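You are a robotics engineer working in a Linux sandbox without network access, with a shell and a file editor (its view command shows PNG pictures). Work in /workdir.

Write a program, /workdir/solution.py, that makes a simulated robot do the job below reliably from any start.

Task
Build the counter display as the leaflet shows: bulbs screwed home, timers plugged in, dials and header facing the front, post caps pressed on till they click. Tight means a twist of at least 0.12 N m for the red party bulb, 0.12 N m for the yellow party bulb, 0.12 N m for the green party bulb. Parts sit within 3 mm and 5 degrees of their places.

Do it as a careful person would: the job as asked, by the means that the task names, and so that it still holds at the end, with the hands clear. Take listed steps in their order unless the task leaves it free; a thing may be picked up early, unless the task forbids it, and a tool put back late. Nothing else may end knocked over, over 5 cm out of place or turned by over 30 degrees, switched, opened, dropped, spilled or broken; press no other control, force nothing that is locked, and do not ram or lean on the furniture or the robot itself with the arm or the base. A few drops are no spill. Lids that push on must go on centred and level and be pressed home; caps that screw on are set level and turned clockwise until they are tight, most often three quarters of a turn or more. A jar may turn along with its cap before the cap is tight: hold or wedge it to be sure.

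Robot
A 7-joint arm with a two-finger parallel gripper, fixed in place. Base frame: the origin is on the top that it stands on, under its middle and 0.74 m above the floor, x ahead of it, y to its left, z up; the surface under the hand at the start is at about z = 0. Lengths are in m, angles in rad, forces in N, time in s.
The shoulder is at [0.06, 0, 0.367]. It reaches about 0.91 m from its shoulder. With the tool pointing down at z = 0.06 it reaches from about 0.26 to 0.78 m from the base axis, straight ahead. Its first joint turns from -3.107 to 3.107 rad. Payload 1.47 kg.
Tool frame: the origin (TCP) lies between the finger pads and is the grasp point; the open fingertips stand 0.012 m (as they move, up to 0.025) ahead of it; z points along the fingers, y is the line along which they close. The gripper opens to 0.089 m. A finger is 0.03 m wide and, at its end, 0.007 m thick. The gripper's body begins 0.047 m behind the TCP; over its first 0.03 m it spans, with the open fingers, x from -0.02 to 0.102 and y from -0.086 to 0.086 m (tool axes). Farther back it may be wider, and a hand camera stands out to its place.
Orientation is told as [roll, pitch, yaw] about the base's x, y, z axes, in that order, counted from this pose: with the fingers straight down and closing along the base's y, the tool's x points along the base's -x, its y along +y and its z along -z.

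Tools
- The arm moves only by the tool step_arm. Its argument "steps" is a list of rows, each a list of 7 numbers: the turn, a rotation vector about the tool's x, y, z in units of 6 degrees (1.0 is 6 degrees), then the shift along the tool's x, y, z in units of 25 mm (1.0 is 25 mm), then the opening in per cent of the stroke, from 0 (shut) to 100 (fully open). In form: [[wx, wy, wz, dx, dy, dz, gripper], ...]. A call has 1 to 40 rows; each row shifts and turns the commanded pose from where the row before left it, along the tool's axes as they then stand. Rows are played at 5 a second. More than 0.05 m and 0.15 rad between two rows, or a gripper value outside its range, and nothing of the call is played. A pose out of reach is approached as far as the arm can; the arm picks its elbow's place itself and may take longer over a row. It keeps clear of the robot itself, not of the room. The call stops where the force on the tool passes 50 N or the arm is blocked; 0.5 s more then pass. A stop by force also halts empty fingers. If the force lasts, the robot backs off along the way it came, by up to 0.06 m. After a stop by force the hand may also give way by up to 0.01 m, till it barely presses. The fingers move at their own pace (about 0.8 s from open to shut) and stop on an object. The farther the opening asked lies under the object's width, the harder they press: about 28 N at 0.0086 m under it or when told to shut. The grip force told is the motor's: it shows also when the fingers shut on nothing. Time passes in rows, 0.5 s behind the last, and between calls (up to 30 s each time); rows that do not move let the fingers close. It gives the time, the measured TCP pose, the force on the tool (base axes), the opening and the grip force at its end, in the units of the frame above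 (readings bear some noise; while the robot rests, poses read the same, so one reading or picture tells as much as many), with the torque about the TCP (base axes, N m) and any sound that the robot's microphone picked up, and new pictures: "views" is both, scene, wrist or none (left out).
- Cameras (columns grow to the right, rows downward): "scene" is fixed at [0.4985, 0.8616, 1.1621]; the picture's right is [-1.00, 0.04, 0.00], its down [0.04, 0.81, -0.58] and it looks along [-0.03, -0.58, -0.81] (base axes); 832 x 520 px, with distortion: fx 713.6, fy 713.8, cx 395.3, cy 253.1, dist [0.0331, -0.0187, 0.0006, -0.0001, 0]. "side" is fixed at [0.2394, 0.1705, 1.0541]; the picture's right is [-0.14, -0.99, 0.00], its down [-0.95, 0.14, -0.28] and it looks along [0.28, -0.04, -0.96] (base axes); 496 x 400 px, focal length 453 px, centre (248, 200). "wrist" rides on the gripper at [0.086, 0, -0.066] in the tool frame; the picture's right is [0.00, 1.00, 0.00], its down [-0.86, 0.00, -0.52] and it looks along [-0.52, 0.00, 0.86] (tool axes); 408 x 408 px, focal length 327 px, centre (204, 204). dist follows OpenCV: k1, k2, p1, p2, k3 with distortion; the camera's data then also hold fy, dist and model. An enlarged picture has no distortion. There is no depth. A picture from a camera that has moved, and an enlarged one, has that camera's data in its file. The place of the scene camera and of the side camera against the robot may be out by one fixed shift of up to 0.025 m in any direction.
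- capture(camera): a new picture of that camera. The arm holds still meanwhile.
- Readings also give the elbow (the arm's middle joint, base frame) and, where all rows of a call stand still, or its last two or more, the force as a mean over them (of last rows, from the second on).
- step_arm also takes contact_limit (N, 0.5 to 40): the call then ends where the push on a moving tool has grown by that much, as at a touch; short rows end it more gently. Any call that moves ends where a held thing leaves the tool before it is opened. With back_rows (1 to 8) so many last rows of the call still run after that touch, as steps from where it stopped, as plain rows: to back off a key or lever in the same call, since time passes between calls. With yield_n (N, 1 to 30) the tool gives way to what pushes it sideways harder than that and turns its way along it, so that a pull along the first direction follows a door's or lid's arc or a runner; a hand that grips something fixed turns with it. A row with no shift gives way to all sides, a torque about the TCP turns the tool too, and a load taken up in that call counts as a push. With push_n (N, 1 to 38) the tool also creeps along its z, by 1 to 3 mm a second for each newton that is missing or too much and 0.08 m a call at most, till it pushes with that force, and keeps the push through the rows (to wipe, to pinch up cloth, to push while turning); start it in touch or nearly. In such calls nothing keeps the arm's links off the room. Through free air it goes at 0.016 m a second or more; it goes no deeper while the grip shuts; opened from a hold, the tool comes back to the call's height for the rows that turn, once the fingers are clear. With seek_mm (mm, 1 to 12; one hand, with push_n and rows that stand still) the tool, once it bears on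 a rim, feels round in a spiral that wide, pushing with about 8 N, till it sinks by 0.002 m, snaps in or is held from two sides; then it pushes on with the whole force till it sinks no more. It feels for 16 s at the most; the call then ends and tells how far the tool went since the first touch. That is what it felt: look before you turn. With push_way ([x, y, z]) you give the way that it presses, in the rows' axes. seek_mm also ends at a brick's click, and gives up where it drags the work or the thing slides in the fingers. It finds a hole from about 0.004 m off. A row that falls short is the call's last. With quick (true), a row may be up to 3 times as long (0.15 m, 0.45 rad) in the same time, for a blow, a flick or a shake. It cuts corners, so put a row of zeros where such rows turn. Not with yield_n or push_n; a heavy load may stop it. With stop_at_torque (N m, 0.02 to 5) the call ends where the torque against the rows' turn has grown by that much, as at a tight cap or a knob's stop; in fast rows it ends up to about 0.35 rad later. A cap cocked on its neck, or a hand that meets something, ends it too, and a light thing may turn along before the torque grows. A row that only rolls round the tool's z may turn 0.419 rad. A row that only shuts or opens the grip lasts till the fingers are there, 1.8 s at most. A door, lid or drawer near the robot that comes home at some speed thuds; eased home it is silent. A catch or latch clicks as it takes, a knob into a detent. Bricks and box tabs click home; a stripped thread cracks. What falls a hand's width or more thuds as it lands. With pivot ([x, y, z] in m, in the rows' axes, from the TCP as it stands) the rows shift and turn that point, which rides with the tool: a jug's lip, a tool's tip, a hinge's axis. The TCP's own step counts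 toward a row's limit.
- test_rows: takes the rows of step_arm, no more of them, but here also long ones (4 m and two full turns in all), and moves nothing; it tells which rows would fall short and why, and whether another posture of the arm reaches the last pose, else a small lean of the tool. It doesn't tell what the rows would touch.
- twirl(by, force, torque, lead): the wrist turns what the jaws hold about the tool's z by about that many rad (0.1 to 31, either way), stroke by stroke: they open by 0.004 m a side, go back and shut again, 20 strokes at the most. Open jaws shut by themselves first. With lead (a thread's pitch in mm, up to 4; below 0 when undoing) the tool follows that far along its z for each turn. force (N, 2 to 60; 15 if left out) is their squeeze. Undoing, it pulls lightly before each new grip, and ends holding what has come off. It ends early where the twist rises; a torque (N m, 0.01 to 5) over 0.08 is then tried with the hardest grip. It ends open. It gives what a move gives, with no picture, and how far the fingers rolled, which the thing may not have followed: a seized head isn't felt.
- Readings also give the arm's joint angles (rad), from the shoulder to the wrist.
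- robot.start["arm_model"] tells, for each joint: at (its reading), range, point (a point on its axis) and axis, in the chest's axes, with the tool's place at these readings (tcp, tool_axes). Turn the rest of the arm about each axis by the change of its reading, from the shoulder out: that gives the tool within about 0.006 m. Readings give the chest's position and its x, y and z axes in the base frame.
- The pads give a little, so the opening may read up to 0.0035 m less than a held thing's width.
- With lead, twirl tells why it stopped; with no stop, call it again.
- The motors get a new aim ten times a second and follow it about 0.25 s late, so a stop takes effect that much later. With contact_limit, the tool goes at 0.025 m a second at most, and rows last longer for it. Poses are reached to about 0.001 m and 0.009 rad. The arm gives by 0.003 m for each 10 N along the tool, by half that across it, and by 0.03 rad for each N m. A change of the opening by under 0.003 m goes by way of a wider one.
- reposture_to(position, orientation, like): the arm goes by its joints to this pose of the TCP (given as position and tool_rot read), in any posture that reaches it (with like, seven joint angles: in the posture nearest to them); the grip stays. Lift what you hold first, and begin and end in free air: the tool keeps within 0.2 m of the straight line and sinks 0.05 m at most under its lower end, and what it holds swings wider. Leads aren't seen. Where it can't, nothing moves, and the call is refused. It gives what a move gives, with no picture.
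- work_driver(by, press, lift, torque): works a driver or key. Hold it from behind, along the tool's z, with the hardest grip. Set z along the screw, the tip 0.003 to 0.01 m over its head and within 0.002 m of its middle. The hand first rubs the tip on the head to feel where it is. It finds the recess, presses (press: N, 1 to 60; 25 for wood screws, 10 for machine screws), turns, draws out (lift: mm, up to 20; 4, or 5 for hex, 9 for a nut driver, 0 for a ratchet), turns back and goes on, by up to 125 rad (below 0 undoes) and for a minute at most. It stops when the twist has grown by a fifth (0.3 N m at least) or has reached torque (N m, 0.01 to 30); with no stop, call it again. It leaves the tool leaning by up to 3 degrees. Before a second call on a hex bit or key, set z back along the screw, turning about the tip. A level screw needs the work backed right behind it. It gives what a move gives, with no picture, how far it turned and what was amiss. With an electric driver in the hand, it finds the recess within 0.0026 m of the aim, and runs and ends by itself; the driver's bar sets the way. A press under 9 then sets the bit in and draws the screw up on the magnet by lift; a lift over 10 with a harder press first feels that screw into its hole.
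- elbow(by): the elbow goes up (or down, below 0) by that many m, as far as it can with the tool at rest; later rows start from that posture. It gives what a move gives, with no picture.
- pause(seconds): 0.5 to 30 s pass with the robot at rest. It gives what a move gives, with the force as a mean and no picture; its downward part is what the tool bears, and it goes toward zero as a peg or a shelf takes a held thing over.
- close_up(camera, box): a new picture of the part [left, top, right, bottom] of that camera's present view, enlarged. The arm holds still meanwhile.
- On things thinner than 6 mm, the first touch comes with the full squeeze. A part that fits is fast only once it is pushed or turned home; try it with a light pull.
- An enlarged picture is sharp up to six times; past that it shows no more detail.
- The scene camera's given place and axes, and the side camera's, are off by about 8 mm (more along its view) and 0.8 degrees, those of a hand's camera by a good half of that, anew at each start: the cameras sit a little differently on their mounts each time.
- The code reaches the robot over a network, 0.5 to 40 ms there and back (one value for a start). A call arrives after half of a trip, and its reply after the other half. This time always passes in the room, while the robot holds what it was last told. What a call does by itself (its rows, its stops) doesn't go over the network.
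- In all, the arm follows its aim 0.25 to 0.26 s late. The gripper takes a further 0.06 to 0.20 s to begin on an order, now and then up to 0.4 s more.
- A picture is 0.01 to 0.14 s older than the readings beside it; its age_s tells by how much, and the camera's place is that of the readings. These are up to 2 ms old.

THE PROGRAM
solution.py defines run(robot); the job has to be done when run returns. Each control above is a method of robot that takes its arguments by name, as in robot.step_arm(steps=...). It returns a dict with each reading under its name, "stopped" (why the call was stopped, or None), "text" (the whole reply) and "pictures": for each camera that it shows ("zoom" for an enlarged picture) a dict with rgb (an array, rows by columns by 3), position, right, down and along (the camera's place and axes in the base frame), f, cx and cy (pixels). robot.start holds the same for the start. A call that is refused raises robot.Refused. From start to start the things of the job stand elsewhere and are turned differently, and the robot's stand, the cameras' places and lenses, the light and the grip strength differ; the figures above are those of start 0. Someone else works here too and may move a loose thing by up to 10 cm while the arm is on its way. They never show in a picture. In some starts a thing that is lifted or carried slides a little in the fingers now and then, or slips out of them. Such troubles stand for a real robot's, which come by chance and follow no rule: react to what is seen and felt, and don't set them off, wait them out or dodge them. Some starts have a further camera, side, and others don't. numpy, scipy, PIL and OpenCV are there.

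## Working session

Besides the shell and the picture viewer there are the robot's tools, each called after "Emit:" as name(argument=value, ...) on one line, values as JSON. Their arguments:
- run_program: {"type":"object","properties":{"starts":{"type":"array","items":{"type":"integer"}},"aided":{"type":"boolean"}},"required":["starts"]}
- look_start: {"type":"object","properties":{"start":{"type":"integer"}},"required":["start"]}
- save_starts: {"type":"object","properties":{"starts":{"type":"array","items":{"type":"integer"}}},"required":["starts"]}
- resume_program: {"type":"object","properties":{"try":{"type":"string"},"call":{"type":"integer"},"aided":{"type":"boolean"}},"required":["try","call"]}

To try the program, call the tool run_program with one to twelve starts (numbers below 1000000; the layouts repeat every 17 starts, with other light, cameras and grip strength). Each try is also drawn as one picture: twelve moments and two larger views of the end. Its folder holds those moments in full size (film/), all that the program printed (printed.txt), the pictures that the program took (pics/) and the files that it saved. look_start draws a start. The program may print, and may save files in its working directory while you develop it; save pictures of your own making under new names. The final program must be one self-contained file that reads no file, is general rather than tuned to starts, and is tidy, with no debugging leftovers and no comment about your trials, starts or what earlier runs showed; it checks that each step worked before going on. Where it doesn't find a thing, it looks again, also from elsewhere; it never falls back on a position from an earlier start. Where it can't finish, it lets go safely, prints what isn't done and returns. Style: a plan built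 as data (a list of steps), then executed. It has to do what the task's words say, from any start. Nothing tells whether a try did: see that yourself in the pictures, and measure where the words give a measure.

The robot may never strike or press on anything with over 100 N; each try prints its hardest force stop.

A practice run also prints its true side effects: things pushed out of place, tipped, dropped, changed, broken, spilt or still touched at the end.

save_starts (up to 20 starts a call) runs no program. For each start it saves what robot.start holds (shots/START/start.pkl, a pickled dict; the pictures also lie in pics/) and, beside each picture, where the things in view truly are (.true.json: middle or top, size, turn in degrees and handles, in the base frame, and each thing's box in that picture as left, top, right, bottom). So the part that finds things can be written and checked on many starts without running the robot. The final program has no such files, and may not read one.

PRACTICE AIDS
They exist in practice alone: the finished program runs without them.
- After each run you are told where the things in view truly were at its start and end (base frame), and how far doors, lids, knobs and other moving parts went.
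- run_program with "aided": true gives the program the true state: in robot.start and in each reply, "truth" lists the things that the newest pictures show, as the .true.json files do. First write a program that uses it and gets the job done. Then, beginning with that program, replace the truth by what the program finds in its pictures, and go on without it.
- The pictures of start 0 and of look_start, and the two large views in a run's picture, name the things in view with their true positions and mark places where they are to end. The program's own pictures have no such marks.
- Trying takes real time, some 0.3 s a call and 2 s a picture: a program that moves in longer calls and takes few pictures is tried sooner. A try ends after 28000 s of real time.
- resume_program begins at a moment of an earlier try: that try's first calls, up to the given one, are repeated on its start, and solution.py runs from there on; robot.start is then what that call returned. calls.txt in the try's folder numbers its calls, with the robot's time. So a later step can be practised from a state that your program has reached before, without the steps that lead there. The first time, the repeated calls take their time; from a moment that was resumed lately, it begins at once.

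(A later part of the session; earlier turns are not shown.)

```bash
cd /workdir; cat dev/src/70_eyes.py
```

```text
# ---------------------------------------------------------------- looking with the hand camera

def is_sound(result, support=0.5):
    return result.support > support and result.count >= 20


def settle(views, kind, guess, slide):
    """The pose of a part that lies near the guess and in the same way, and the fit."""
    pivot, play, along = guess @ pose(kind.anchor), kind.play, 0.01
    if tilt_of(guess) > 0.3:
        pivot, play = pose(pivot[:3, 3]), (1e-4, 1e-4, 1e-4, 0.2)
    elif isinstance(kind, Card) and abs(unit(apply(inv(pivot), views[0].pose[:3, 3]))[1]) < 0.25:
        along = 0.0002
    return fit_pose(views, kind.outline, guess, (along, 0.01, play[0]), play[1:],
                    (0.003, 0.002, 0.0012, 0.0007, 0.0005), slide, pivot)


def recognise(views, kind, guesses, refine, trust=1.15):
    """Refines the guesses, trusting the later ones less; gives the best pose and its fit, or None."""
    best, least = None, 0
    for found, result in map(refine, guesses):
        if is_sound(result) and result.merit > least and all(kind.faces_right(view, found) for view in views):
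            best, least = (found, result), trust * result.merit
    return best


def likeness(view, kind, T, reach):
    """A quick measure of how well the part shows within reach of T."""
    seen = inv(view.pose) @ T
    shape = kind.outline(inv(seen)[:3, 3])[::2]
    shape = shape[view.sees(apply(T, shape[:, :3]))]
    if len(shape) < 10:
        return -1
    scale = view.focal[0] / apply(seen, kind.anchor)[2]
    return best_shift(view, shape, *edge_pixels(view, shape, seen), reach * scale, 8)[1] * len(shape) ** 0.3


def peaks(view, kind, marks):
    """The middles of the patches in which the marks of a part crowd, the densest first."""
    scale = view.focal[0] / norm(view.on_level(view.centre, 0.04) - view.pose[:3, 3])
    marks = cv2.GaussianBlur(marks, (0, 0), kind.blur * scale)
    span = scale * norm(np.ptp(kind.balls[:, :3], axis=0))
    pixels = np.stack(np.meshgrid(*map(np.arange, view.size)), -1)
    for _ in range(12):
        top = np.unravel_index(marks.argmax(), marks.shape)
        if marks[top] < 0.04:
            return
        near = norm(pixels - pixels[top], axis=2) < max(0.8 * span, 2 * kind.blur * scale)
        labels = cv2.connectedComponents((near & (marks > 0.4 * marks[top])).astype(np.uint8))[1]
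        patch = labels == labels[top]
        yield pixels[patch].mean(0)
        marks[cv2.GaussianBlur(patch.astype(np.float32), (0, 0), kind.blur * scale) > 0.05] = 0


class Sieve:
    """Finds the poses of a part that some views suggest, by rating a great many at once."""
    WAYS, SIGHTS, CHANCE = 16, unit(np.random.default_rng(0).normal(size=(300, 3))), np.random.default_rng(1)

    def __init__(self, kind, views, weights):
        self.kind, self.views = kind, views
        shapes = [kind.outline(kind.anchor + 0.25 * sight) for sight in self.SIGHTS]
        self.sizes = np.array([len(shape) for shape in shapes]) ** 0.3
        shapes = np.array([shape[np.linspace(0, len(shape) - 1, 40).astype(int)] for shape in shapes], np.float32)
        self.points = shapes[..., :3] - kind.anchor.astype(np.float32)
        planes = np.cross(self.points - 0.25 * self.SIGHTS[:, None], shapes[..., 3:6])
        self.tangents = shapes[..., 3:6] * np.sign((planes * shapes[..., 6:9]).sum(-1, keepdims=True), dtype=np.float32)
        mixes, sorts = np.unique(shapes[..., 9:].reshape(-1, 4), axis=0, return_inverse=True)
        self.layers = self.WAYS * sorts.reshape(shapes.shape[:2])
        self.traces = [np.dstack([self.trace(view, mix[:3], mix[3]) for mix in mixes]) * weight[..., None]
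                       for view, weight in zip(views, weights)]

    def trace(self, view, mix, either):
        """For each pixel and each outward direction: how clearly an edge of that sort shows."""
        rgb = cv2.GaussianBlur(view.rgb, (0, 0), 1.0)
        down, right = np.gradient(rgb @ mix) / (12 + rgb.mean(-1))
        angles = np.linspace(0, 2 * np.pi, self.WAYS, endpoint=False, dtype=np.float32)
        fall = -right[..., None] * np.cos(angles) - down[..., None] * np.sin(angles)
        aslant = np.abs(np.roll(fall, self.WAYS // 4, axis=2))
        return np.sqrt(ramp((np.abs(fall) if either else fall) - 1.5 * aslant, 0.004, 0.06))

    @staticmethod
    def spread(trace, reach):
        """Lets each edge count within a reach, in pixels, but only as far as it stands out from its surroundings."""
        size = int(2 * reach) | 1
        near = cv2.blur(cv2.dilate(trace, np.ones((size, size))), (size, size))
        return near - cv2.blur(near, (6 * size, 6 * size))

    def rate(self, maps, rotations, places):
        """How well the part shows in each of these rotations, with its anchor at these places."""
        scores = 0
        for view, layers in zip(self.views, maps):
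            sights = (np.einsum('ni,nij->nj', view.pose[:3, 3] - places, rotations) @ self.SIGHTS.T).argmax(1)
            turned = (rotations.transpose(0, 2, 1) @ view.pose[:3, :3]).astype(np.float32)
            points = self.points[sights] @ turned + apply(inv(view.pose), places)[:, None].astype(np.float32)
            (x, y, z), (u, v, w) = np.moveaxis(points, 2, 0), np.moveaxis(self.tangents[sights] @ turned, 2, 0)
            ways = np.rint(np.arctan2(z * u - x * w, y * w - z * v) * (self.WAYS / 2 / np.pi)).astype(int) % self.WAYS
            column, row = (np.clip(across / z * float(focal) + float(middle) + 0.5, 0, size - 1).astype(int)
                           for across, focal, middle, size in zip((x, y), view.focal, view.centre, view.size))
            scores = scores + layers[row, column, self.layers[sights] + ways].mean(1) * self.sizes[sights]
        return scores

    def scatter(self, centre, level, count):
        """Random poses round a point: a quarter rest on the level, the others are turned any way and may be above it."""
        kind, chance = self.kind, self.CHANCE
        rests = np.array([rest[:3, :3] for _, rest in kind.rests])[chance.integers(len(kind.rests), size=count)]
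        rests = Rotation.from_rotvec(chance.uniform(0, 2 * np.pi, (count, 1)) * Z).as_matrix() @ rests
        leaning = np.arange(count) % 4 > 0
        rotations = np.where(leaning[:, None, None], Rotation.random(count, chance).as_matrix(), rests)
        heights = np.max([np.abs(rotations[:, 2]) @ half + rounding - rotations[:, 2] @ (B[:3, 3] - kind.anchor)
                          for B, half, rounding in kind.blocks], axis=0)
        return rotations, np.c_[centre[:2] + 1.3 * kind.blur * chance.normal(size=(count, 2)),
                                level + heights + leaning * chance.uniform(0, 0.04, count)]

    def guesses(self, centre, level):
        """The likeliest poses round a point; ever fewer of them climb on ever sharper maps."""
        kind, chance = self.kind, self.CHANCE
        rotations, places = self.scatter(centre, level, 150000)
        lever = np.ptp(kind.balls[:, :3], axis=0).max() / 2 + 0.01
        for tolerance, count, rounds in ((0.004, 1500, 60), (0.002, 250, 120), (0.001, 60, 160)):
            maps = [self.spread(trace, tolerance * view.focal[0] / norm(centre - view.pose[:3, 3]))
                    for view, trace in zip(self.views, self.traces)]
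            scores = np.concatenate([self.rate(maps, rotations[i:i + 2000], places[i:i + 2000])
                                     for i in range(0, len(places), 2000)])
            best = np.argsort(-scores)[:count]
            rotations, places, scores = rotations[best], places[best], scores[best]
            for _ in range(rounds):
                turn, shift = chance.normal(size=(2, count, 3)) * tolerance * chance.uniform(0.2, 2, (count, 1))
                turned, shifted = Rotation.from_rotvec(turn / lever).as_matrix() @ rotations, places + shift
                rating = self.rate(maps, turned, shifted)
                better = rating > scores
                rotations[better], places[better], scores[better] = turned[better], shifted[better], rating[better]
        found = []
        for i in np.argsort(-scores):
            T = pose(places[i], Rotation.from_matrix(rotations[i]).as_rotvec()) @ pose(-kind.anchor)
            if not any(is_near(kind.nearest(T, other), other, 0.005, 12 * DEG) for other in found):
                found.append(T)
        return found[:5]


def make_out(views, kind, guesses):
    """The pose near one of the guesses that the views bear out best, and the fit; or None."""
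    def refine(guess):
        return fit_pose(views, kind.outline, guess, 0.01, 0.2, (0.003, 0.002, 0.0012, 0.0007, 0.0005),
                        pivot=guess @ pose(kind.anchor))

    best, _ = max(map(refine, guesses), key=lambda pair: pair[1].merit)
    return recognise(views, kind, best @ np.array(kind.lookalike), refine, 1.0)


class Eyes:
    """Finds the kit and its parts, and sees how a part lies in the hand."""

    def __init__(self, cell):
        self.cell, self.arm = cell, cell.arm
        self.mount, self.balance = np.eye(4), 1.0
        self.blemishes = []

    def view(self, box=None):
        view = View(self.arm.picture(box), self.mount, self.balance)
        view.fingers = moved(self.arm.tool, finger_blocks(self.arm.gap))
        if self.cell.held:
            self.cell.held.pose = self.arm.tool @ self.cell.hold
        return view

    def focus(self, view, part=None):
        """Sets what may hide a part, or else the plinth, in this view."""
        cell = self.cell
        view.screens = view.fingers + cell.part_blocks(part)
        if part:
            view.screens += moved(cell.kit, PLINTH) + moved(cell.board, BOARD[1:])
        return view

    def viewpoints(self, point, distance, sides, slant, part, margin):
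        """The few best poses of the tool for a view of a point."""
        cell = self.cell
        aim = apply(CAMERA_IN_TOOL, distance * unit(np.array((0, -0.08, 1))))
        ways = np.array(list(itertools.product(np.arange(12) * 30 * DEG, np.array((-20, -5, 10, 25)) * DEG)))
        poses = np.array([hand_pose(point, *way) @ pose(-aim) for way in ways])
        costs = cell.rate(poses[:, None], self.arm.balls(), cell.blocks(), margin)
        costs += 2 * np.abs(27 * DEG - ways[:, 1] - slant)
        if sides is not None:
            costs += 1.5 * np.abs(wrap(ways[:, :1] - sides)).min(1)
        if part:
            spots = apply(part.pose, part.kind.balls[:, :3])
            costs += [3 * screened(eye, spots, cell.blocks(part)).mean() for eye in (poses @ CAMERA_IN_TOOL)[:, :3, 3]]
        return [poses[i] for i in np.argsort(costs)[:4] if np.isfinite(costs[i])]

    def look_at(self, point, distance, sides=None, slant=20 * DEG, part=None, margin=0.015):
        """A view of a point: if it can be had, from that distance, one of those azimuths and that far off the vertical."""
        for farther in (0, 0.06, 0.13, 0.22):
            for goal in self.viewpoints(point, distance + farther, sides, slant, part, margin):
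                try:
                    self.cell.travel(goal)
                    return self.view()
                except Lost:
                    raise
                except Trouble:
                    continue
        raise Trouble('there is no place to look from')

    def glance(self):
        """The kit's rough pose from the fixed cameras; the arm makes way for them if it has to."""
        arm = self.arm
        cameras = [name for name in ('scene', 'side') if name in arm.robot.start['pictures']]
        for swing in (0, 0.9, -0.9, 0.01):
            if swing:
                self.cell.travel(hand_pose((0.06 + 0.33 * np.cos(swing), 0.33 * np.sin(swing), 0.42), swing))
            for name in cameras + ['wrist']:
                kit = find_plinth(View(arm.robot.capture(camera=name)['pictures'][name]))
                if kit is not None:
                    yield kit

    def survey(self, homes):
        """Finds the kit, measures the hand camera's mount on the plinth, and looks where the parts are."""
        cell = self.cell
        for kit in self.glance():
            self.lay_out(kit, homes)
            first = self.look_at(apply(kit, 0.05 * Z), 0.38, slant=10 * DEG, margin=0.06)
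            kit = find_plinth(first)
            if kit is not None:
                break
        else:
            raise Trouble('the plinth is not to be seen')
        self.lay_out(kit, homes)
        self.balance = white_balance(first, kit)
        views, heading = [first], azimuth(kit[:, 0])
        for at, distance, side, slant in (((0.27, 0.07, 0.05), 0.34, 180, 15), ((0.13, 0, 0.06), 0.17, 90, 30),
                                          ((0, -0.01, 0.06), 0.19, 200, 30), ((-0.13, 0, 0.06), 0.17, 0, 30),
                                          ((-0.27, 0.07, 0.08), 0.36, 0, 20)):
            views.append(self.look_at(apply(cell.kit, at), distance, heading + side * DEG, slant * DEG, margin=0.03))
            self.align(views)
        if self.align(views).support < 0.5:
            raise Trouble('the pictures of the plinth do not agree')
        self.lay_out(cell.kit, homes)
        overviews = [views[1] if apply(inv(cell.kit), part.place)[0] > 0 else views[-1] for part in cell.parts]
        for part, view in zip(cell.parts, overviews):
            self.track(part, view)
        for part, view in zip(cell.parts, overviews):
            if not part.seen:
                self.search(part, view)
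        if all(part.seen for part in cell.parts):
            self.blemishes = [(view, cv2.dilate(self.marks(view), np.ones((5, 5)))) for view in views[:2] + views[-1:]]

    def lay_out(self, kit, homes):
        self.cell.kit = self.cell.board = kit
        self.cell.parts = [Part(kind, kit @ home) for kind, home in homes]

    def align(self, views):
        """Refines the kit's pose and the camera's mount on all views so far."""
        for view in views:
            self.focus(view)
        self.cell.kit, self.mount, result = calibrate(
            views, self.cell.kit, self.mount, (0.01, 0.01, 1e-5, 1e-5, 1e-5, 0.03), (0.005,) * 3 + (0.012,) * 3, 0.012)
        for view in views:
            view.pose = view.given @ self.mount
        return result

    def check_plinth(self, view):
        """Follows the plinth if it has shifted a little; False if it is not where it was."""
        kit, result = fit_pose([self.focus(view)], plinth_outline, self.cell.kit, (0.002, 0.002, 1e-6),
                               (1e-6, 1e-6, 0.003), (0.003, 0.0015, 0.0008, 0.0005))
        if result.support > 0.5 and result.count > 40:
            self.cell.move_kit(kit)
        return result.support > 0.5 or result.tried < 40

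    def refind_plinth(self):
        cell = self.cell
        for side in np.arange(3) * 120 * DEG:
            view = self.focus(self.look_at(apply(cell.kit, 0.05 * Z), 0.34, side, 10 * DEG, margin=0.04))
            fits = [fit_pose([view], plinth_outline, guess, (0.01, 0.01, 1e-6), (1e-6, 1e-6, 0.05),
                             (0.005, 0.003, 0.002, 0.001, 0.0006), 0.02) for guess in [cell.kit] + plinth_guesses(view)]
            kit, result = max(fits, key=lambda pair: pair[1].merit)
            if result.support > 0.55 and result.count > 40:
                return cell.move_kit(kit)
        raise Trouble('the plinth is not to be seen')

    def track(self, part, view):
        """Whether a view shows the part about where it was; its pose is then brought up to date."""
        kind, views = part.kind, [self.focus(view, part)]
        guesses = kind.bedded(part.pose, self.cell.level(part.place)) @ np.array(kind.doubts)
        found = recognise(views, kind, guesses, lambda guess: settle(views, kind, guess, 0.008))
        part.seen = bool(found) and is_sound(found[1], 0.65 if tilt_of(found[0]) < 0.3 else 0.55)
        if part.seen:
            part.pose = found[0]
        return part.seen

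    def unclaimed(self, view, part=None):
        """A picture of how likely a stray part is to show at each pixel, given the known things."""
        cell, eye = self.cell, view.pose[:3, 3]
        pixels = np.stack(np.meshgrid(np.arange(1, view.size[0], 3), np.arange(1, view.size[1], 3)), -1)
        points = view.on_level(pixels, -0.003).reshape(-1, 3)

        def shadow(blocks, operation=cv2.MORPH_DILATE):
            mask = screened(eye, points, blocks).reshape(pixels.shape[:2])
            return cv2.morphologyEx(mask.astype(np.uint8), operation, np.ones((4, 4)))

        known = shadow(view.fingers + STAND + moved(cell.board, BACKDROP[:2]) + cell.part_blocks(part))
        if not (part and part.kind.colour):
            known |= shadow(moved(cell.kit, FITTINGS + ROSES) + moved(cell.board, BOARD[1:] + LABEL))
            for B, half, _ in moved(cell.kit, PLINTH[-1:]) + moved(cell.board, BOARD[:1]):
                known |= shadow([(B, half, 0)], cv2.MORPH_GRADIENT)
                known |= shadow([(raised(B, half[2]), half * (1, 1, 0.01), 0)], cv2.MORPH_GRADIENT)
            for earlier, blemishes in self.blemishes:
                known |= earlier.look_up(blemishes, view.on_level(pixels, BOARD_TOP)) > 0.3
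        return cv2.resize((1 - known) * (0.3 + 0.7 * shadow(moved(cell.board, BOARD[:1]))), tuple(view.size))

    def marks(self, view, part=None):
        """A picture of what hints at a stray part: its colour, or else the edges of something grey."""
        if part and part.kind.colour:
            return part.kind.colour.paint(view.rgb) * self.unclaimed(view, part)
        light = np.log(view.rgb.mean(-1) + 15)
        sharp, soft = (np.hypot(*np.gradient(cv2.GaussianBlur(light, (0, 0), size))) for size in (1.0, 4.0))
        grey = cv2.dilate(ramp(view.rgb.min(-1) / (view.rgb.max(-1) + 10), 0.6, 0.7), np.ones((5, 5)))
        return ramp(sharp - soft, 0.005, 0.015) * grey * self.unclaimed(view, part)

    def study(self, part, centre):
        """Looks from several sides at what lies near a point; True if that is the part, whose pose is then known.

        A cap that lies on its side gets a further look, at one end, to tell its mouth from its top.
        """
        kind, views, pixels = part.kind, [], []
        for side in (0, 120 * DEG, 240 * DEG):
            aim = np.r_[centre[:2], max(centre[2], kind.anchor[2])]
            view = self.focus(self.look_at(aim, 0.19 + kind.anchor[2], side, 30 * DEG), part)
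            pixel = next((pixel for pixel in peaks(view, kind, self.marks(view, part))
                          if norm(view.on_level(pixel, centre[2]) - centre) < 0.04 + kind.anchor[2]), None)
            if pixel is not None:
                views, pixels = views + [view], pixels + [pixel]
                centre = meeting(views, pixels, centre)
            if not views:
                return False
            if len(views) > 1 and self.identify(part, views, centre):
                if isinstance(kind, Cap) and abs(part.pose[2, 2]) < 0.6:
                    ends = azimuth(part.pose[:, 2]) + np.array((0, np.pi))
                    views.append(self.focus(self.look_at(part.place, 0.16, ends, 50 * DEG, part), part))
                    self.identify(part, views, part.place)
                return True
        return False

    def identify(self, part, views, centre):
        """Whether some views show the part near a point.  It is only taken to lean if that fits clearly better."""
        kind = part.kind
        sieve = Sieve(kind, views, [np.float32(0.4 + 0.6 * (self.unclaimed(view, part) > 0.15)) for view in views])
        found = make_out(views, kind, sieve.guesses(centre, self.cell.level(centre)))
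        if found:
            level = self.cell.level(apply(found[0], kind.anchor))
            resting = settle(views, kind, kind.bedded(found[0], level, 4), 0.002)
            T, result = resting if resting[1].merit > 0.85 * found[1].merit else found
            if is_sound(result, 0.78 if len(views) < 3 else 0.62) and self.is_possible(part, T):
                part.pose, part.seen = kind.bedded(nearest(T, kind.twins, part.pose), level), True
        return part.seen

    def is_possible(self, part, T):
        """Whether a part can be at this pose: near the board, not sunk into anything, and not in another's place."""
        cell, place, balls = self.cell, apply(T, part.kind.anchor), part.kind.balls
        solids = [TABLE] + moved(cell.kit, PLINTH[-1:]) + moved(cell.board, BOARD[:1])
        return (cell.is_near_board(place) and room(T[None], balls, solids)[0] > -0.007
                and all(norm(place - other.place) > 0.012 for other in cell.parts if other.seen and other is not part))

    def spot(self, part, view, tried):
        """Studies the places in a view that hint at a part, but for those already tried; True if it is found."""
        for pixel in itertools.islice(peaks(view, part.kind, self.marks(view, part)), 3):
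            point = view.on_level(pixel, 0.035)
            if self.cell.is_near_board(point) and all(norm(point - other) > 0.03 for other in tried):
                tried.append(point)
                if self.study(part, point):
                    return True
        return False

    def search(self, part, view=None):
        """Looks for a part: in the given view, from round where it was, and then all over the board."""
        cell, tried, part.seen = self.cell, [], False
        near = np.r_[part.place[:2], 0.04]
        stations = sorted((apply(cell.board, (x, y, 0.04)) for y in (0.1, -0.15) for x in (-0.35, 0, 0.35)),
                          key=lambda point: norm(point - near))
        for i, point in enumerate([None] * bool(view) + [near] * 2 + stations):
            with contextlib.suppress(Trouble):
                if point is not None:
                    cell.open_to(STROKE)
                    view = self.look_at(point, 0.28 + part.kind.anchor[2] if point is near else 0.38, 2.2 * i, 15 * DEG)
                if self.track(part, view) or self.spot(part, view, tried):
                    return

    def retrace(self, part, haunts):
        """Looks whether a part that left the fingers right over one of its haunts has dropped into it."""
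        fallen = raised(part.pose, self.cell.level(part.place) - part.pose[2, 3])
        for T in haunts:
            if norm((T - fallen)[:2, 3]) < 0.02:
                part.pose = T
                self.cell.open_to(STROKE)
                if self.track(part, self.look_at(part.place, 0.2 + part.kind.anchor[2], slant=40 * DEG, part=part)):
                    return
        part.pose = fallen

    def face(self, part):
        """Looks at the face of a standing card, since its edge does not show where it is along its length."""
        if part.seen and tilt_of(part.pose) < 0.3:
            sides = azimuth(part.pose[:, 1]) + np.array((0, np.pi))
            view = self.look_at(part.place, 0.16 + 2.5 * part.kind.anchor[2], sides, 40 * DEG, part)
            if not self.track(part, view):
                self.search(part, view)

    def review(self, point):
        """Looks whether the loose parts round a point are still where they were."""
        self.cell.open_to(STROKE)
        view = self.look_at(point, 0.3)
        near = [part for part in self.cell.parts if not part.fitted and norm(part.place - point) < 0.13]
        for part in [part for part in near if not self.track(part, view)]:
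            self.search(part, view)

    def check_hold(self, view, rolls):
        """Measures how the part lies between the pads, where it can slide down and turn."""
        cell, part, tool = self.cell, self.cell.held, self.arm.tool
        kind, seen, view = part.kind, inv(self.arm.camera @ self.mount), self.focus(view, part)
        plumb = pose(0.012 * Z, np.arctan2(-tool[2, 0], -tool[2, 2]) * Y)
        free = (0.002 * kind.sway, 0.0002, 0.003, 0.001 + 0.2 * max(rolls), kind.sway / 8, 0.001)

        def shifted(hold, values):
            return plumb @ nudge(values) @ inv(plumb) @ hold

        def measure(views, hold, reaches, slide=0.0):
            result = fit([(self.focus(each, part), kind.outline, lambda values: seen @ shifted(hold, values))
                          for each in views], free, reaches, slide)
            return shifted(hold, result.values), result

        def rating(pair):
            change = inv(plumb) @ pair[0] @ inv(cell.hold) @ plumb
            across, _, down = change[:3, 3]
            doubt = 25 * (abs(across) + max(-down, 0)) + 4 * abs(down) + 0.5 * norm(turn_of(change))
            return pair[1].merit * pair[1].support * (1 - doubt)

        trials = [shifted(cell.hold, (0, 0, slide, roll, swing, 0)) for roll in rolls
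                  for slide in (0, 0.006, 0.012, 0.018) for swing in np.linspace(-kind.sway, kind.sway, 17)]
        trials.sort(key=lambda trial: -likeness(view, kind, tool @ trial, 0.004))
        fits = ([measure([view], cell.hold, (0.0012, 0.0012, 0.0007))]
                + [measure([view], trial, (0.002, 0.0012, 0.0007), 0.004) for trial in trials[:8]])
        hold, result = max(fits, key=rating)
        if is_sound(result):
            points = apply(tool @ hold, kind.outline(inv(seen @ hold)[:3, 3])[:, :3])
            points = points[view.sees(points)]
            rows = view.project(points)[:, 1]
            views = [view, self.view(view.box_around(points[rows < rows.min() + 60], 25))]
            closer, result = max((measure(views, hold, (0.001, 0.0006, 0.0004)) for hold, _ in fits), key=rating)
            cell.carry(part, closer if is_sound(result, 0.4) else hold)

    def shows_home(self, part, goal, views):
        """Whether the views show a part at its goal, to within 3 mm and 5 degrees."""
        kind, views = part.kind, [self.focus(view, part) for view in views]
        goal = nearest(goal, kind.alike + kind.twins, part.pose)
        believed = nearest(goal, kind.lookalike, part.pose)
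        found = recognise(views, kind, [believed], lambda guess: fit_pose(
            views, kind.outline, guess, (0.0001, 0.0001, 0.006), kind.wobble, (0.004, 0.003, 0.002, 0.0012, 0.0007, 0.0005)))
        part.seen = bool(found)
        if part.seen:
            part.pose = found[0]
        return part.seen and misplacement(kind, part.pose, goal) < 1

    def inspect(self, part, goal):
        """Looks, from several sides if need be, whether a part is at its goal."""
        kind, views = part.kind, []
        front = azimuth(self.cell.kit[:, 1]) + np.array((0, np.pi))
        for turn in (0.8, -0.8, 0) if isinstance(kind, Ticket) else (0, 0.7, -0.7):
            sides = front + turn if turn or isinstance(kind, Card) else None
            distance = 0.13 + 2 * kind.anchor[2] * (1 + 0.7 * bool(views))
            part.seen = True
            views.append(self.look_at(apply(goal, kind.anchor), distance, sides, 45 * DEG, part))
            if self.shows_home(part, goal, views):
                return True
        return False


def misplacement(kind, T, goal):
    """How far a part is from its place, as a share of what is allowed.  It cannot lie deeper than its seat."""
    x, y, z = apply(T, kind.anchor) - apply(goal, kind.anchor)
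    return max(norm((x, y, max(z, 0))) / 0.003, apart(T, goal)[1] / (5 * DEG))
```

```bash
cd /workdir; cat dev/aid.py dev/plan_test.py dev/plan_test2.py; LIM=200 python dev/brief.py 031:65 | cut -c1-220 | head -80
```

```text
import pickle,time,traceback
np.set_printoptions(suppress=True,precision=1,linewidth=170)
LAY=[(.4428,.0809,-135),(.4074,.0452,-135),(.256,.12,-90),(.256,.32,-90),(.256,-.18,-90),(.256,.02,-90)]
NAMES={**{k:c+' party bulb' for c,k in BULBS.items()},**{k:c+' price ticket' for c,k in TICKETS.items()},TIMER:'dial timer',POST:'grooved post',HEADER:'header board',CAP:'post cap'}
MID={Bulb:.0392,Timer:.028,Ticket:.018,Post:.0885,Header:.065,Cap:.009}
MAXCALLS,MAXREAL=900,3600
class Runaway(Exception): pass
def ticket_no(tag):
    import os
    for i in range(99):
        try: os.mkdir('/tmp/var_%s_%d'%(tag,i));return i
        except FileExistsError: pass
class Spy:
    """Logs what truly happens."""
    def __init__(self,robot):
        self._r=robot;self.start=robot.start;self.Refused=robot.Refused;self.n=0;self.things=[dict(t) for t in robot.start.get('truth',[])];self.rel=None;self.time=0;self.builder=None;self.t0=time.time();self.pics=0
    def __getattr__(self,name):
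        f=getattr(self._r,name)
        def call(**kw):
            if self.n>MAXCALLS or time.time()-self.t0>MAXREAL: raise Runaway()
            self.n+=1;self.pics+=name in('capture','close_up')
            try: r=f(**kw)
            except self.Refused as e: print('  ~refused',self.n,name,str(e)[:200]);raise
            self.watch(name,r);return r
        return call
    def kit(self,p): 
        K=self.builder.cell.board;return (1000*apply(inv(K),p)).round() if K is not None else p
    def watch(self,name,r):
        self.time=r.get('time',self.time)
        if r.get('heard'): print('  ~heard',self.n,name,r['heard'])
        if r.get('stopped') and 'as much as was asked' not in r['stopped'] and 'torque asked' not in r['stopped']: print('  ~stopped',self.n,name,r['stopped'][:150])
        if 'truth' not in r: return
        cell=self.builder.cell;arm=cell.arm
        tool=pose(r['position'], Rotation.from_euler('xyz', r['tool_rot']).as_rotvec()) @ DOWN if 'position' in r else arm.tool
        held=cell.held;used=set()
        if held is None: self.rel=None
        for t in r['truth']:
            same=[(norm(np.subtract(o['centre'],t['centre'])),i) for i,o in enumerate(self.things) if o['name']==t['name'] and i not in used]
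            rel=apply(inv(tool),t['centre'])
            inhand=held is not None and NAMES[held.kind]==t['name'] and norm(rel-apply(cell.hold,MID[type(held.kind)]*Z))<0.035
            if inhand and self.rel is not None: i=self.rel[0]
            else:
                same=[x for x in same if self.rel is None or x[1]!=self.rel[0]] or same
                if not same or (min(same)[0]>0.03 and len([o for o in self.things if o['name']==t['name']])<sum(NAMES[k]==t['name'] for k,_ in HOMES)): self.things.append(dict(t));used.add(len(self.things)-1);continue
                i=min(same)[1]
            used.add(i);o=self.things[i];d=norm(np.subtract(o['centre'],t['centre']))
            if inhand:
                if self.rel is None: self.rel=(i,rel)
                if norm(rel-self.rel[1])>0.0025: print('  ~slide',self.n,name,t['name'],(1000*(rel-self.rel[1])).round(1),'tilt',t['tilt']);self.rel=(i,rel)
            elif (d>0.0045 or abs(t['tilt']-o['tilt'])>3) and name!='twirl': print('  ~moved',self.n,name,'t=%.0f'%self.time,t['name'],self.kit(o['centre']),'->',self.kit(t['centre']),'yaw',o['yaw'],t['yaw'],'tilt',t['tilt'],'tcp',self.kit(tool[:3,3]))
            self.things[i]=dict(t)
    def off(self,part,goal):
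        c=apply(goal,MID[type(part.kind)]*Z);t=min([t for t in self.things if t['name']==NAMES[part.kind]],key=lambda t:norm(c-t['centre']));return 1000*self.builder.cell.kit[:3,:3].T@(t['centre']-c)
    def err(self,part):
        c=apply(part.pose,MID[type(part.kind)]*Z);ts=[t for t in self.things if t['name']==NAMES[part.kind]]
        if not ts: return ''
        t=min(ts,key=lambda t:norm(c-t['centre']));yaw=np.arctan2(part.pose[1,0],part.pose[0,0])
        per=2*np.pi/len(part.kind.alike);dy=(yaw-t['yaw']*DEG+per/2)%per-per/2
        return 'err %s yaw %s tilt %.1f/%d'%(1000*self.builder.cell.kit[:3,:3].T@(c-t['centre']),'-' if isinstance(part.kind,Bulb) else round(dy/DEG),tilt_of(part.pose)/DEG,t['tilt'])
def wrap_method(cls,name,after):
    f=getattr(cls,name)
    def g(self,*a,**k):
        r=f(self,*a,**k);after(self,r,*a);return r
    setattr(cls,name,g)
SPY=None;LAST={};DUMP=[]
_fit=fit
def fit(*a,**k):
    LAST['fit']=r=_fit(*a,**k);return r
_View=View.__init__
def _vi(self,picture,*a):
    _View(self,picture,*a);self.n=SPY.n if SPY else 0;self.picture=picture
View.__init__=_vi
def dump(tag,eyes,views,part):
    cell=eyes.cell;ix=lambda p:None if p is None else cell.parts.index(p)
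    pickle.dump(dict(tag=tag,views=[(v.picture,v.fingers) for v in views],mount=eyes.mount,balance=eyes.balance,kit=cell.kit,board=cell.board,poses=[p.pose for p in cell.parts],fitted=[p.fitted for p in cell.parts],seen=[p.seen for p in cell.parts],part=ix(part),held=ix(cell.held),hold=cell.hold,tool=cell.arm.tool,gap=cell.arm.gap,camera=cell.arm.camera,truth=[dict(t) for t in SPY.things]),open('d%04d_%s%s.pkl'%(views[0].n,tag,'' if part is None else ix(part)),'wb'))
_track=Eyes.track
def track(self,part,view):
    dump('spot',self,[view],part);r=_track(self,part,view);q=settle([view],part.kind,part.pose,0)[1]
    print(' spot',view.n,NAMES[part.kind],r,SPY.err(part),'sup %.2f n %d'%(q.support,q.count));return r
Eyes.track=track
_spot=Eyes.spot
def spot(self,part,view,tried):
    t=time.process_time();r=_spot(self,part,view,tried);print(' find',view.n,NAMES[part.kind],r,SPY.err(part),'cpu %.1f'%(time.process_time()-t));return r
Eyes.spot=spot
_study=Eyes.study
def study(self,part,centre):
    n=SPY.n;t=time.process_time();r=_study(self,part,centre);vs=[v for v in DUMP if v.n>n];vs and dump('study',self,vs,part);q=settle(vs,part.kind,part.pose,0)[1]
    print(' study',n,'-',SPY.n,NAMES[part.kind],r,'at',SPY.kit(centre),'views',len(vs),SPY.err(part),'sup %.2f n %d'%(q.support,q.count),'cpu %.0f'%(time.process_time()-t));return r
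Eyes.study=study
_view=Eyes.view
def view_(self,box=None):
    v=_view(self,box);DUMP.append(v);del DUMP[:-4];return v
Eyes.view=view_
_ch=Eyes.check_hold
def ch(self,r,*a):
    h=self.cell.hold;_ch(self,r,*a);cell=self.cell;h2=cell.hold;cell.hold=h;dump('hold',self,[v for v in DUMP if v.n>=r.n],cell.held);cell.hold=h2
    cell.held.pose=self.arm.tool@cell.hold
    print(' hold',r.n,'foot shift',1000*(cell.hold-h)[:3,3],'turn',turn_of(cell.hold@inv(h))/DEG,SPY.err(cell.held),'sup %.2f n %d'%(LAST['fit'].support,LAST['fit'].count));return r
Eyes.check_hold=ch
_cp=Eyes.check_plinth
def cp(self,view):
    k=self.cell.kit;r=_cp(self,view);d=1000*(inv(k)@self.cell.kit)[:2,3]
    if norm(d)>0.5 or LAST['fit'].support<0.5: print('  plinth',d,'sup %.2f n %d'%(LAST['fit'].support,LAST['fit'].count))
    return r
Eyes.check_plinth=cp
wrap_method(Builder,'choose',lambda s,r,step:print(' choose',SPY.n,'lean %d seat %d roll %d w %d'%(round(tilt_of(r[1].on(r[0].pose)@DOWN)/DEG),round(tilt_of(r[1].tool@DOWN)/DEG),round(r[1].tip/DEG),1000*r[1].width),'' if r[2] is None else 'stopover %s tilt %d'%(SPY.kit(r[2][:3,3]),tilt_of(r[2])/DEG)))
wrap_method(Builder,'push_in',lambda s,r,step,mouth:print(' sunk',SPY.n,'%.1f of %.1f'%(1000*s.sunk(mouth),1000*step.kind.depth)))
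_play=Arm.play
def play(self,rows,**k):
    r=_play(self,rows,**k)
    if 'stop_at_torque' in k: print(' stroke' if r else ' tight',SPY.n,'twist %.2f'%self.twist,'F',self.force,'gap %.1f'%(1000*self.gap),'q7 %.2f'%self.q[6],'tcp',1000*apply(inv(SPY.builder.cell.kit),self.tool[:3,3]),[t['centre'][2] for t in SPY.things if 'bulb' in t['name'] and norm(t['centre']-self.tool[:3,3])<.04])
    return r
Arm.play=play
_mis=misplacement
_insp=Eyes.inspect
def insp(self,part,goal):
    n=SPY.n;r=_insp(self,part,goal);vs=[v for v in DUMP if v.n>n];dump('confirm',self,vs,part);print(' confirm',SPY.n,r,'views',len(vs),'%.2f'%LAST.pop('mis',9),SPY.err(part),'true off',SPY.off(part,goal),'sup %.2f n %d'%(LAST['fit'].support,LAST['fit'].count));return r
Eyes.inspect=insp
def misplacement(*a):
    LAST['mis']=r=_mis(*a);return r
_put=Builder.put
def put(self,*a,**k):
    r=_put(self,*a,**k)
    if not r: print('  touch',SPY.n,'foot',1000*apply(inv(self.cell.kit),(self.arm.tool@self.cell.hold)[:3,3]),'goal',1000*apply(inv(self.cell.kit),a[-1][:3,3]),'F',self.arm.force)
    return r
Builder.put=put
wrap_method(Eyes,'align',lambda s,r,views:len(views)==6 and print(' align',len(views),'sup %.2f n %d'%(r.support,r.count),'kit',1000*s.cell.kit[:2,3],'%.2f'%(np.arctan2(s.cell.kit[1,0],s.cell.kit[0,0])/DEG),'mount',1000*s.mount[:3,3],1000*turn_of(s.mount)))
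def setup(robot):
    global SPY
    SPY=Spy(robot);SPY.builder=b=Builder(SPY);return b
_perform=Builder.perform
def perform(self,step,tries=10):
    if ONLY and not any(w in step.title for w in ONLY): return True
    print('==',step.title,'call',SPY.n,'t=%.0f'%SPY.time)
    r=_perform(self,step,tries)
    if not r and self.cell.held: self.set_down(self.taken_from)
    return True
Builder.perform=perform
def verdict(plan,builder):
    P=[t for t in SPY.things if t['name']=='display plinth']
    if not P: return ''
    K=pose((*P[0]['centre'][:2],0),P[0]['yaw']*DEG*Z);out=[];worst=(0,'')
    for s in plan:
        G=s.goal(K);c=apply(G,MID[type(s.kind)]*Z);ts=[t for t in SPY.things if t['name']==NAMES[s.kind]]
        if not ts: out.append(s.title+' unseen');continue
        t=min(ts,key=lambda t:norm(c-t['centre']));d=1000*K[:3,:3].T@(t['centre']-c);per=2*np.pi/len(s.kind.alike)
        dy=0 if isinstance(s.kind,Bulb) else ((t['yaw']*DEG-azimuth(G[:,0])+per/2)%per-per/2)/DEG
        worst=max(worst,(round(float(norm(d)),1),s.title.split('the ')[1]))
        if norm(d)>2.4 or abs(dy)>3 or t['tilt']>3 or d[2]>1.2: out.append('%s %s yaw %d tilt %d'%(s.title,d,dy,t['tilt']))
    return 'plinth moved %s worst %s %s'%(1000*(inv(builder.cell.board)@builder.cell.kit)[:2,3],worst,out)
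def run(robot):
    builder=setup(robot);plan=make_plan();bad=[]
    try:
        builder.eyes.survey(HOMES)
        for step in plan: builder.perform(step)
        if all(s.state=='done' for s in plan):
            print('== look over call',SPY.n)
            for step in builder.look_over(plan): builder.perform(step,1 if step.state=='started' else 10)
        builder.stand_back()
    except Exception as e: traceback.print_exc(file=__import__('sys').stdout,limit=-3);bad.append(repr(e))
    print(' '*2900+verdict(plan,builder),'NOT DONE',[s.title for s in plan if s.state!='done' and (not ONLY or any(w in s.title for w in ONLY))],bad,'calls',SPY.n,'real',round(time.time()-SPY.t0),'cpu',round(time.process_time()),'pics',SPY.pics)
ONLY=()
from util import *
class R:
    def __init__(s,n): s.start=pickle.load(open(f'/workdir/shots/{n}/start.pkl','rb'))
def make(n):
    b=Builder(R(n));b.arm.can_reach=lambda T:True;b.eyes.lay_out(true_kit(n),HOMES)
    def no(*a): pass
    b.eyes.review=no;return b
def desc(b,r):
    p,g,s=r;return 'lean %d seat %d w%d d%.0f%s'%(round(tilt_of(g.on(p.pose)@DOWN)/DEG),round(tilt_of(g.tool@DOWN)/DEG),1000*g.width,g.cost*10,'' if s is None else ' STOP %s tilt %d'%((1000*apply(inv(b.cell.kit),s[:3,3])[:2]).round(),tilt_of(s)/DEG))
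def through(b,step,part=None):
    out=[]
    for k in range(4):
        t=time.time()
        try: r=b.choose(step)
        except Trouble as e: out.append('FAIL');break
        out.append(desc(b,r)+' (%.0fs)'%(time.time()-t))
        if r[2] is None: break
        r[0].pose=r[2]
    else: out.append('LOOP')
    return out,r[0] if 'FAIL' not in out else None
if __name__=='__main__':
  for n in map(int,sys.argv[1:]):
    b=make(n);print('layout',n,end=': ')
    for step in make_plan():
        out,p=through(b,step);print(step.title.split()[-1],*out,end=' | ')
        if p: p.pose=step.goal(b.cell.kit);p.fitted=True
        if step.finish=='screw_home':
            globe=apply(raised(step.goal(b.cell.kit),.006),step.kind.anchor);o=azimuth(globe-b.arm.chain.shoulder)
            T=np.array([hand_pose(globe,o+s) for s in (1.5,0,-1.5,-2)]);q,ok=b.arm.chain.solve(T)
            print('screw',ok.all(),'%.0f'%(1000*room(T,hand_balls(.056),b.cell.blocks(p)).min()),len(b.cell.exits(raised(T[0],.06),q[0],hand_balls(.056),b.cell.blocks())),end=' | ')
    print()
from plan_test import *
rng=np.random.default_rng(int(sys.argv[1]))
for n in map(int,sys.argv[2:]):
    b=make(n);plan=make_plan();print('layout',n)
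    for step in plan:
        parts=[p for p in b.cell.parts if p.kind is step.kind and not p.fitted]
        if step.kind in TICKETS.values():
            r=b.choose(step);ways,c=b.seatings(step,r[0],[r[1]]);print('  ',step.title[12:],desc(b,r),'way',c.argmin(),'cost %.1f'%c.min())
        elif step.title in('screw in the green bulb','plug in the right timer','press on the right cap'):
            p=parts[0];home=p.place*(1,1,0)
            for stage,rest in step.kind.rests[1:]:
                for _ in range(200):
                    p.pose=pose(home+(*rng.uniform(-.1,.1,2),BOARD_TOP),rng.uniform(0,7)*Z)@rest
                    if b.cell.level(p.place)==BOARD_TOP and room(p.pose[None],p.kind.balls,[k for k in b.cell.blocks(p) if k[0][2,3]>.005])[0]>.003: break
                print('  ',step.title[-9:],(turn_of(rest)/DEG).round(),(1000*apply(inv(b.cell.kit),p.place)[:2]).round(),*through(b,step)[0],sep=' ; ')
        p=parts[0];p.pose=step.goal(b.cell.kit);p.fitted=True
##### /workdir/runs/031_start65
 study 24 - 31 post cap True at [-311. -22. 35.] views 2 err [-0.2 -1.7 2.3] yaw 0 tilt 16.1/0 sup 0.84 n 77 cpu 7
== screw in the yellow bulb call 87 t=193
 touch 102 foot [ 0.2 5.4 58.6] goal [-0. 5. 56.5] F [-0.8 0.8 1.1]
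 stroke 112 twist 0.02 F [ 0.1 12.3 0.3] gap 44.1 q7 1.87 tcp [ -0.9 5.6 104.9] [0.09]
== screw in the green bulb call 142 t=299
 stroke 167 twist 0.02 F [-0.9 -6.7 0. ] gap 43.8 q7 1.66 tcp [ 72. 5.4 104.3] [0.09]
 stroke 171 twist 0.06 F [ 3.3 6.1 -0.5] gap 44.6 q7 1.68 tcp [ 71.1 5.2 104.6] [0.088]
== slot in the red ticket call 236 t=478
 spot 244 red ticket True err [ 0.5 -2.3 -0.2] yaw 0 tilt 2.9/0 sup 0.95 n 59
 hold 250 foot shift [ 0.9 0.2 -1. ] turn [-0.1 3.1 0.1] err [ 0.7 -1.8 0.2] yaw 0 tilt 3.1/3 sup 0.99 n 120
 touch 253 foot [-72.8 -64.8 52.1] goal [-72. -66. 37.2] F [-1. 0.1 1.7]
 touch 254 foot [-73.1 -65. 52.3] goal [-72. -66. 37.2] F [ 0.8 -0.7 1. ]
 ~stopped 255 stopped in row 2: it sank and bears again, or is held from two sides
 touch 261 foot [-245.7 114.3 9.2] goal [-244.9 113.2 -1.2] F [-0.8 -0.3 0.3]
slot in the red ticket: it lies badly in the hand
 hold 275 foot shift [ 1.1 0.3 -0.5] turn [-0.1 2.2 0.2] err [ 0.5 -1.7 0.1] yaw 1 tilt 2.6/2 sup 0.99 n 124
 touch 278 foot [-72.4 -64.7 50.3] goal [-72. -66. 37.2] F [-1.1 0.3 1.4]
 touch 279 foot [-73.7 -64.1 50.2] goal [-72. -66. 37.2] F [-0.2 1.4 1.5]
 ~stopped 280 stopped in row 2: it sank and bears again, or is held from two sides
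 touch 286 foot [-244.3 114.2 9.2] goal [-244.3 113.1 -1.2] F [ 0.8 -0.3 1.1]
slot in the red ticket: it lies badly in the hand
 hold 300 foot shift [ 0.6 0.2 -0.9] turn [-0.1 1.7 0.1] err [ 0.7 -1.8 0.2] yaw 0 tilt 1.7/2 sup 0.99 n 116
 touch 303 foot [-72.5 -65.7 50.2] goal [-72. -66. 37.2] F [0. 0.2 1.2]
 touch 304 foot [-72.2 -65.8 49.7] goal [-72. -66. 37.2] F [-0.8 0.1 0. ]
 ~stopped 305 stopped in row 2: it sank and bears again, or is held from two sides
 touch 311 foot [-243.7 114.3 9.6] goal [-243.8 113.1 -1.2] F [ 0.9 -0.3 -0.1]
slot in the red ticket: it lies badly in the hand
 hold 325 foot shift [ 0.6 0.2 -0.9] turn [ 0. 3. -0.] err [ 0.5 -1.8 0.2] yaw 0 tilt 2.9/2 sup 0.99 n 128
 touch 328 foot [-72.9 -66.4 52. ] goal [-72. -66. 37.2] F [-0.2 0.4 1.5]
 touch 329 foot [-72.8 -66.3 51.8] goal [-72. -66. 37.2] F [-2.1 0.7 2.4]
 ~stopped 330 stopped in row 2: it sank and bears again, or is held from two sides
 touch 336 foot [-243. 114.2 9.2] goal [-243.2 113.2 -1.2] F [ 0.7 -0.2 1.1]
slot in the red ticket: it lies badly in the hand
 hold 350 foot shift [ 0.7 0.2 -0.9] turn [-0.1 2.9 0.1] err [ 0.7 -2.8 0.4] yaw 1 tilt 2.6/3 sup 0.99 n 128
 touch 352 foot [-72.8 -64.5 52. ] goal [-72. -66. 51.2] F [0. 0.5 0.3]
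 ~stopped 353 stopped in row 2: it sank and bears again, or is held from two sides
 touch 359 foot [-242.6 114.1 9.3] goal [-242.5 113.2 -1.2] F [ 1.5 1.4 -0.1]
slot in the red ticket: it lies badly in the hand
 hold 373 foot shift [ 0.7 0.3 -0.8] turn [-0.1 2.5 0.1] err [ 0.2 -2.3 0.6] yaw 0 tilt 2.3/2 sup 0.99 n 129
 touch 375 foot [-73. -63.8 52.6] goal [-72. -66. 51.2] F [-0.9 -0.4 1.5]
 ~stopped 376 stopped in row 2: it sank and bears again, or is held from two sides
 touch 382 foot [-242.7 113.9 9.2] goal [-242.3 113. -1.1] F [ 2.9 -0.1 -0.3]
slot in the red ticket: it lies badly in the hand
 hold 396 foot shift [ 0.6 0.2 -0.7] turn [ 0. 2.7 -0. ] err [ 0.5 -2.4 -0.5] yaw 0 tilt 3.0/2 sup 0.99 n 127
 touch 398 foot [-71.2 -65.2 53.4] goal [-72. -66. 51.2] F [-0.5 1. 0.8]
 ~stopped 399 stopped in row 2: it sank and bears again, or is held from two sides
 touch 405 foot [-241.8 114.3 9. ] goal [-241.7 113.5 -1.2] F [1.1 0.1 1.3]
slot in the red ticket: it lies badly in the hand
 hold 419 foot shift [ 0.5 0.3 -0.6] turn [ 0. 1.8 -0. ] err [ 0.1 -2.1 0.2] yaw 0 tilt 1.9/1 sup 0.98 n 127
 touch 422 foot [-72.2 -65.2 50.8] goal [-72. -66. 37.2] F [-0.8 -0.3 0.6]
 touch 423 foot [-72.2 -64.8 50.8] goal [-72. -66. 37.2] F [-0.4 1. 1.1]
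 ~stopped 424 stopped in row 2: it sank and bears again, or is held from two sides
 sunk 427 5.8 of 9.2
== slot in the yellow ticket call 433 t=855
 hold 446 foot shift [ 0.1 0.3 -0.7] turn [ 0.1 1.9 -0.1] err [ 0.5 -2.1 -0.1] yaw 0 tilt 1.9/1 sup 0.94 n 119
 touch 449 foot [ -0.7 -67.1 41.5] goal [ -0. -66. 37.2] F [-1.3 -0.8 1.1]
 ~stopped 450 stopped in row 2: it sank and bears again, or is held from two sides
== slot in the green ticket call 457 t=900
 hold 473 foot shift [ 0.2 0.3 -0. ] turn [0. 2.7 0. ] err [ 0.5 -2.5 0. ] yaw 0 tilt 2.7/2 sup 0.97 n 124
== slide in the header call 530 t=1025
 touch 548 foot [ -5.5 65.9 216.5] goal [-14.5 66. 215.4] F [ 0.9 -1.6 0. ]
== press on the left cap call 557 t=1081
 spot 562 post cap True err [-0.3 -1.7 2.3] yaw 0 tilt 16.1/0 sup 0.96 n 44
 hold 568 foot shift [0. 0. 0.] turn [ 0. -0. -0.] err [-2.2 -0.6 1. ] yaw 0 tilt 0.3/17 sup 0.83 n 20
 touch 570 foot [-120.7 67.2 216. ] goal [-120. 66. 205.] F [0.9 0. 1.6]
 touch 571 foot [-121.1 67.1 216. ] goal [-120. 66. 205.] F [-0.8 0.2 1.6]
 hold 575 foot shift [0. 0. 0.] turn [ 0. -0. -0.] err [-2. -0.3 1.3] yaw -1 tilt 0.2/16 sup 0.75 n 18
 touch 577 foot [-121.2 66.6 216.1] goal [-120. 65.3 205. ] F [0.9 0.1 0.9]
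 touch 578 foot [-120.9 67. 216. ] goal [-120. 65.3 205. ] F [0.3 0.1 1.7]
 hold 582 foot shift [0. 0. 0.] turn [ 0. -0. -0.] err [-1.6 -0.4 1. ] yaw 0 tilt 0.3/16 sup 0.79 n 19
 touch 584 foot [-120.5 67.4 216. ] goal [-120. 66.7 205. ] F [-0.1 -0.5 1.8]
 touch 585 foot [-121.5 67.2 215.9] goal [-120. 66.7 205. ] F [-0.5 -0.1 1.4]
 touch 591 foot [-317.7 -27.3 11.3] goal [-318.1 -27.4 1.6] F [0.8 0.2 1.3]
press on the left cap: it does not find its seat
 touch 606 foot [-121.4 67.1 215.8] goal [-120. 66. 205.] F [-1.2 0.9 1. ]
 touch 607 foot [-120.6 67.3 215.7] goal [-120. 66. 205.] F [-0.9 0.1 1.8]
 ~stopped 608 stopped in row 2: it sank and bears again, or is held from two sides
 sunk 609 6.0 of 9.0
 ~moved 610 t=1225 post cap [-124. 70. 214.] -> [-119. 66. 213.] yaw -180.0 179.0 tilt 0 tcp [-129. 68. 235.]
```

```bash
cd /workdir; cat dev/build.sh dev/exp_hand.py | head -60; sed -n 250,256p runs/031_start65/calls.txt | cut -c1-250; cat dev/src/30_vision.py | head -80
```

```text
#!/bin/bash
# build.sh [experiment.py]: concatenates the sources (and an experiment that overrides run) into solution.py
cd /workdir; cat dev/src/*.py $@ > solution.py; python3 -m pyflakes solution.py 2>/dev/null; python3 -c "import ast;ast.parse(open('solution.py').read())"

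import pickle
def run(robot):
    b=Builder(robot);arm=b.arm
    cam=robot.start['pictures']['scene'];C=camera_pose(cam)
    out=[]
    at=np.array((0.42,0.05,0.42))
    for k,(side,lean) in enumerate(((-np.pi/2,0.0),(-np.pi/2,-0.75),(0,0))):
        T=hand_pose(at,side,lean)
        b.cell.travel(T)
        for gap in (0.089,0.064,0.04,0.02,0.0):
            arm.set_opening(gap);arm.picture()
            v=View(cam);box=v.box_around(apply(arm.tool,[(0,0,0.04),(0,0.1,-0.05),(0,-0.1,-0.05),(0,0,-0.16)]))
            p=robot.close_up(camera='scene',box=box)['pictures']['zoom']
            out.append((p,arm.tool,arm.gap))
    pickle.dump(out,open('hand.pkl','wb'))
250 501.8 s capture
251 502.7 s close_up
252 507.2 s step_arm
253 508.3 s step_arm
254 509.1 s step_arm
255 516.6 s step_arm
256 517.8 s step_arm
# ---------------------------------------------------------------- fitting shapes to pictures

BRIGHT = np.ones(3) / 3


class View:
    """A picture, its camera, and the blocks that may stand between the camera and what it looks at."""

    def __init__(self, picture, mount=np.eye(4), balance=1.0):
        self.rgb = (picture['rgb'] * balance).astype(np.float32)
        self.size = np.array(self.rgb.shape[1::-1])
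        self.given = camera_pose(picture)
        self.pose = self.given @ mount
        self.focal = np.array([picture['f'], picture.get('fy', picture['f'])])
        self.centre = np.array([picture['cx'], picture['cy']]) - 0.5
        self.bend = np.array(picture.get('dist', (0.0, 0.0)))[:2]
        self.screens = []

    def pixels(self, points):
        """Where points given in the camera's frame show."""
        flat = points[..., :2] / np.maximum(points[..., 2:], 1e-3)
        r2 = np.minimum((flat * flat).sum(-1, keepdims=True), 1)
        return self.centre + self.focal * flat * (1 + self.bend[0] * r2 + self.bend[1] * r2 * r2)

    def project(self, points):
        return self.pixels(apply(inv(self.pose), points))

    def on_level(self, pixels, height):
        """The points at that height which show at the pixels."""
        flat = (np.asarray(pixels) - self.centre) / self.focal
        r2 = (flat * flat).sum(-1, keepdims=True)
        rays = np.concatenate([flat / (1 + self.bend[0] * r2 + self.bend[1] * r2 * r2), np.ones_like(r2)], axis=-1)
        eye, rays = self.pose[:3, 3], rays @ self.pose[:3, :3].T
        return eye + rays * (height - eye[2]) / np.minimum(rays[..., 2:], -1e-3)

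    def inside(self, pixels, border=1):
        return ((pixels >= border) & (pixels <= self.size - 1 - border)).all(-1)

    def colours(self, pixels):
        flat = pixels.reshape(len(pixels), -1, 2).astype(np.float32)
        found = cv2.remap(self.rgb, flat, None, cv2.INTER_LINEAR, borderMode=cv2.BORDER_REPLICATE)
        return found.reshape(*pixels.shape[:-1], 3)

    def look_up(self, image, points):
        """Values of a one-channel image at points of the base frame; 0 outside the picture."""
        pixels = self.project(points)
        column, row = np.moveaxis(np.clip(np.rint(pixels), 0, self.size - 1).astype(int), -1, 0)
        return image[row, column] * self.inside(pixels)

    def sees(self, points):
        return self.inside(self.project(points), 3) & ~screened(self.pose[:3, 3], points, self.screens)

    def box_around(self, points, border=6):
        """A box for close_up that holds the points."""
        pixels = self.project(points)
        low, high = pixels.min(0) - border, pixels.max(0) + border
        half = np.minimum(self.size * max(((high - low) / self.size).max(), 1 / 6), self.size) / 2
        middle = np.clip((low + high) / 2, half, self.size - half)
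        return np.rint(np.r_[middle - half, middle + half]).astype(int).tolist()


def screened(eye, points, blocks):
    """Which of the points are hidden from the eye by a block."""
    if not blocks:
        return np.zeros(len(points), bool)
    poses, halves, roundings = map(np.array, zip(*blocks))
    origins, ways = (eye - poses[:, None, :3, 3]) @ poses[:, :3, :3], (points - eye) @ poses[:, :3, :3]
    ways[np.abs(ways) < 1e-9] = 1e-9
    middle, half = -origins / ways, (halves + roundings[:, None])[:, None] / np.abs(ways)
    end = 1 - 0.002 / norm(points - eye, axis=1)
    return (np.maximum((middle - half).max(2), 0) < np.minimum((middle + half).min(2), end)).any(0)


def meeting(views, pixels, near):
    """The point that shows at these pixels of the views; as far as they leave that open, it keeps near a given one."""
    normal, known = 0.01 * np.eye(3), 0.01 * near
    for view, pixel in zip(views, pixels):
        eye = view.pose[:3, 3]
        way = unit(view.on_level(pixel, 0) - eye)
        across = np.eye(3) - np.outer(way, way)
```

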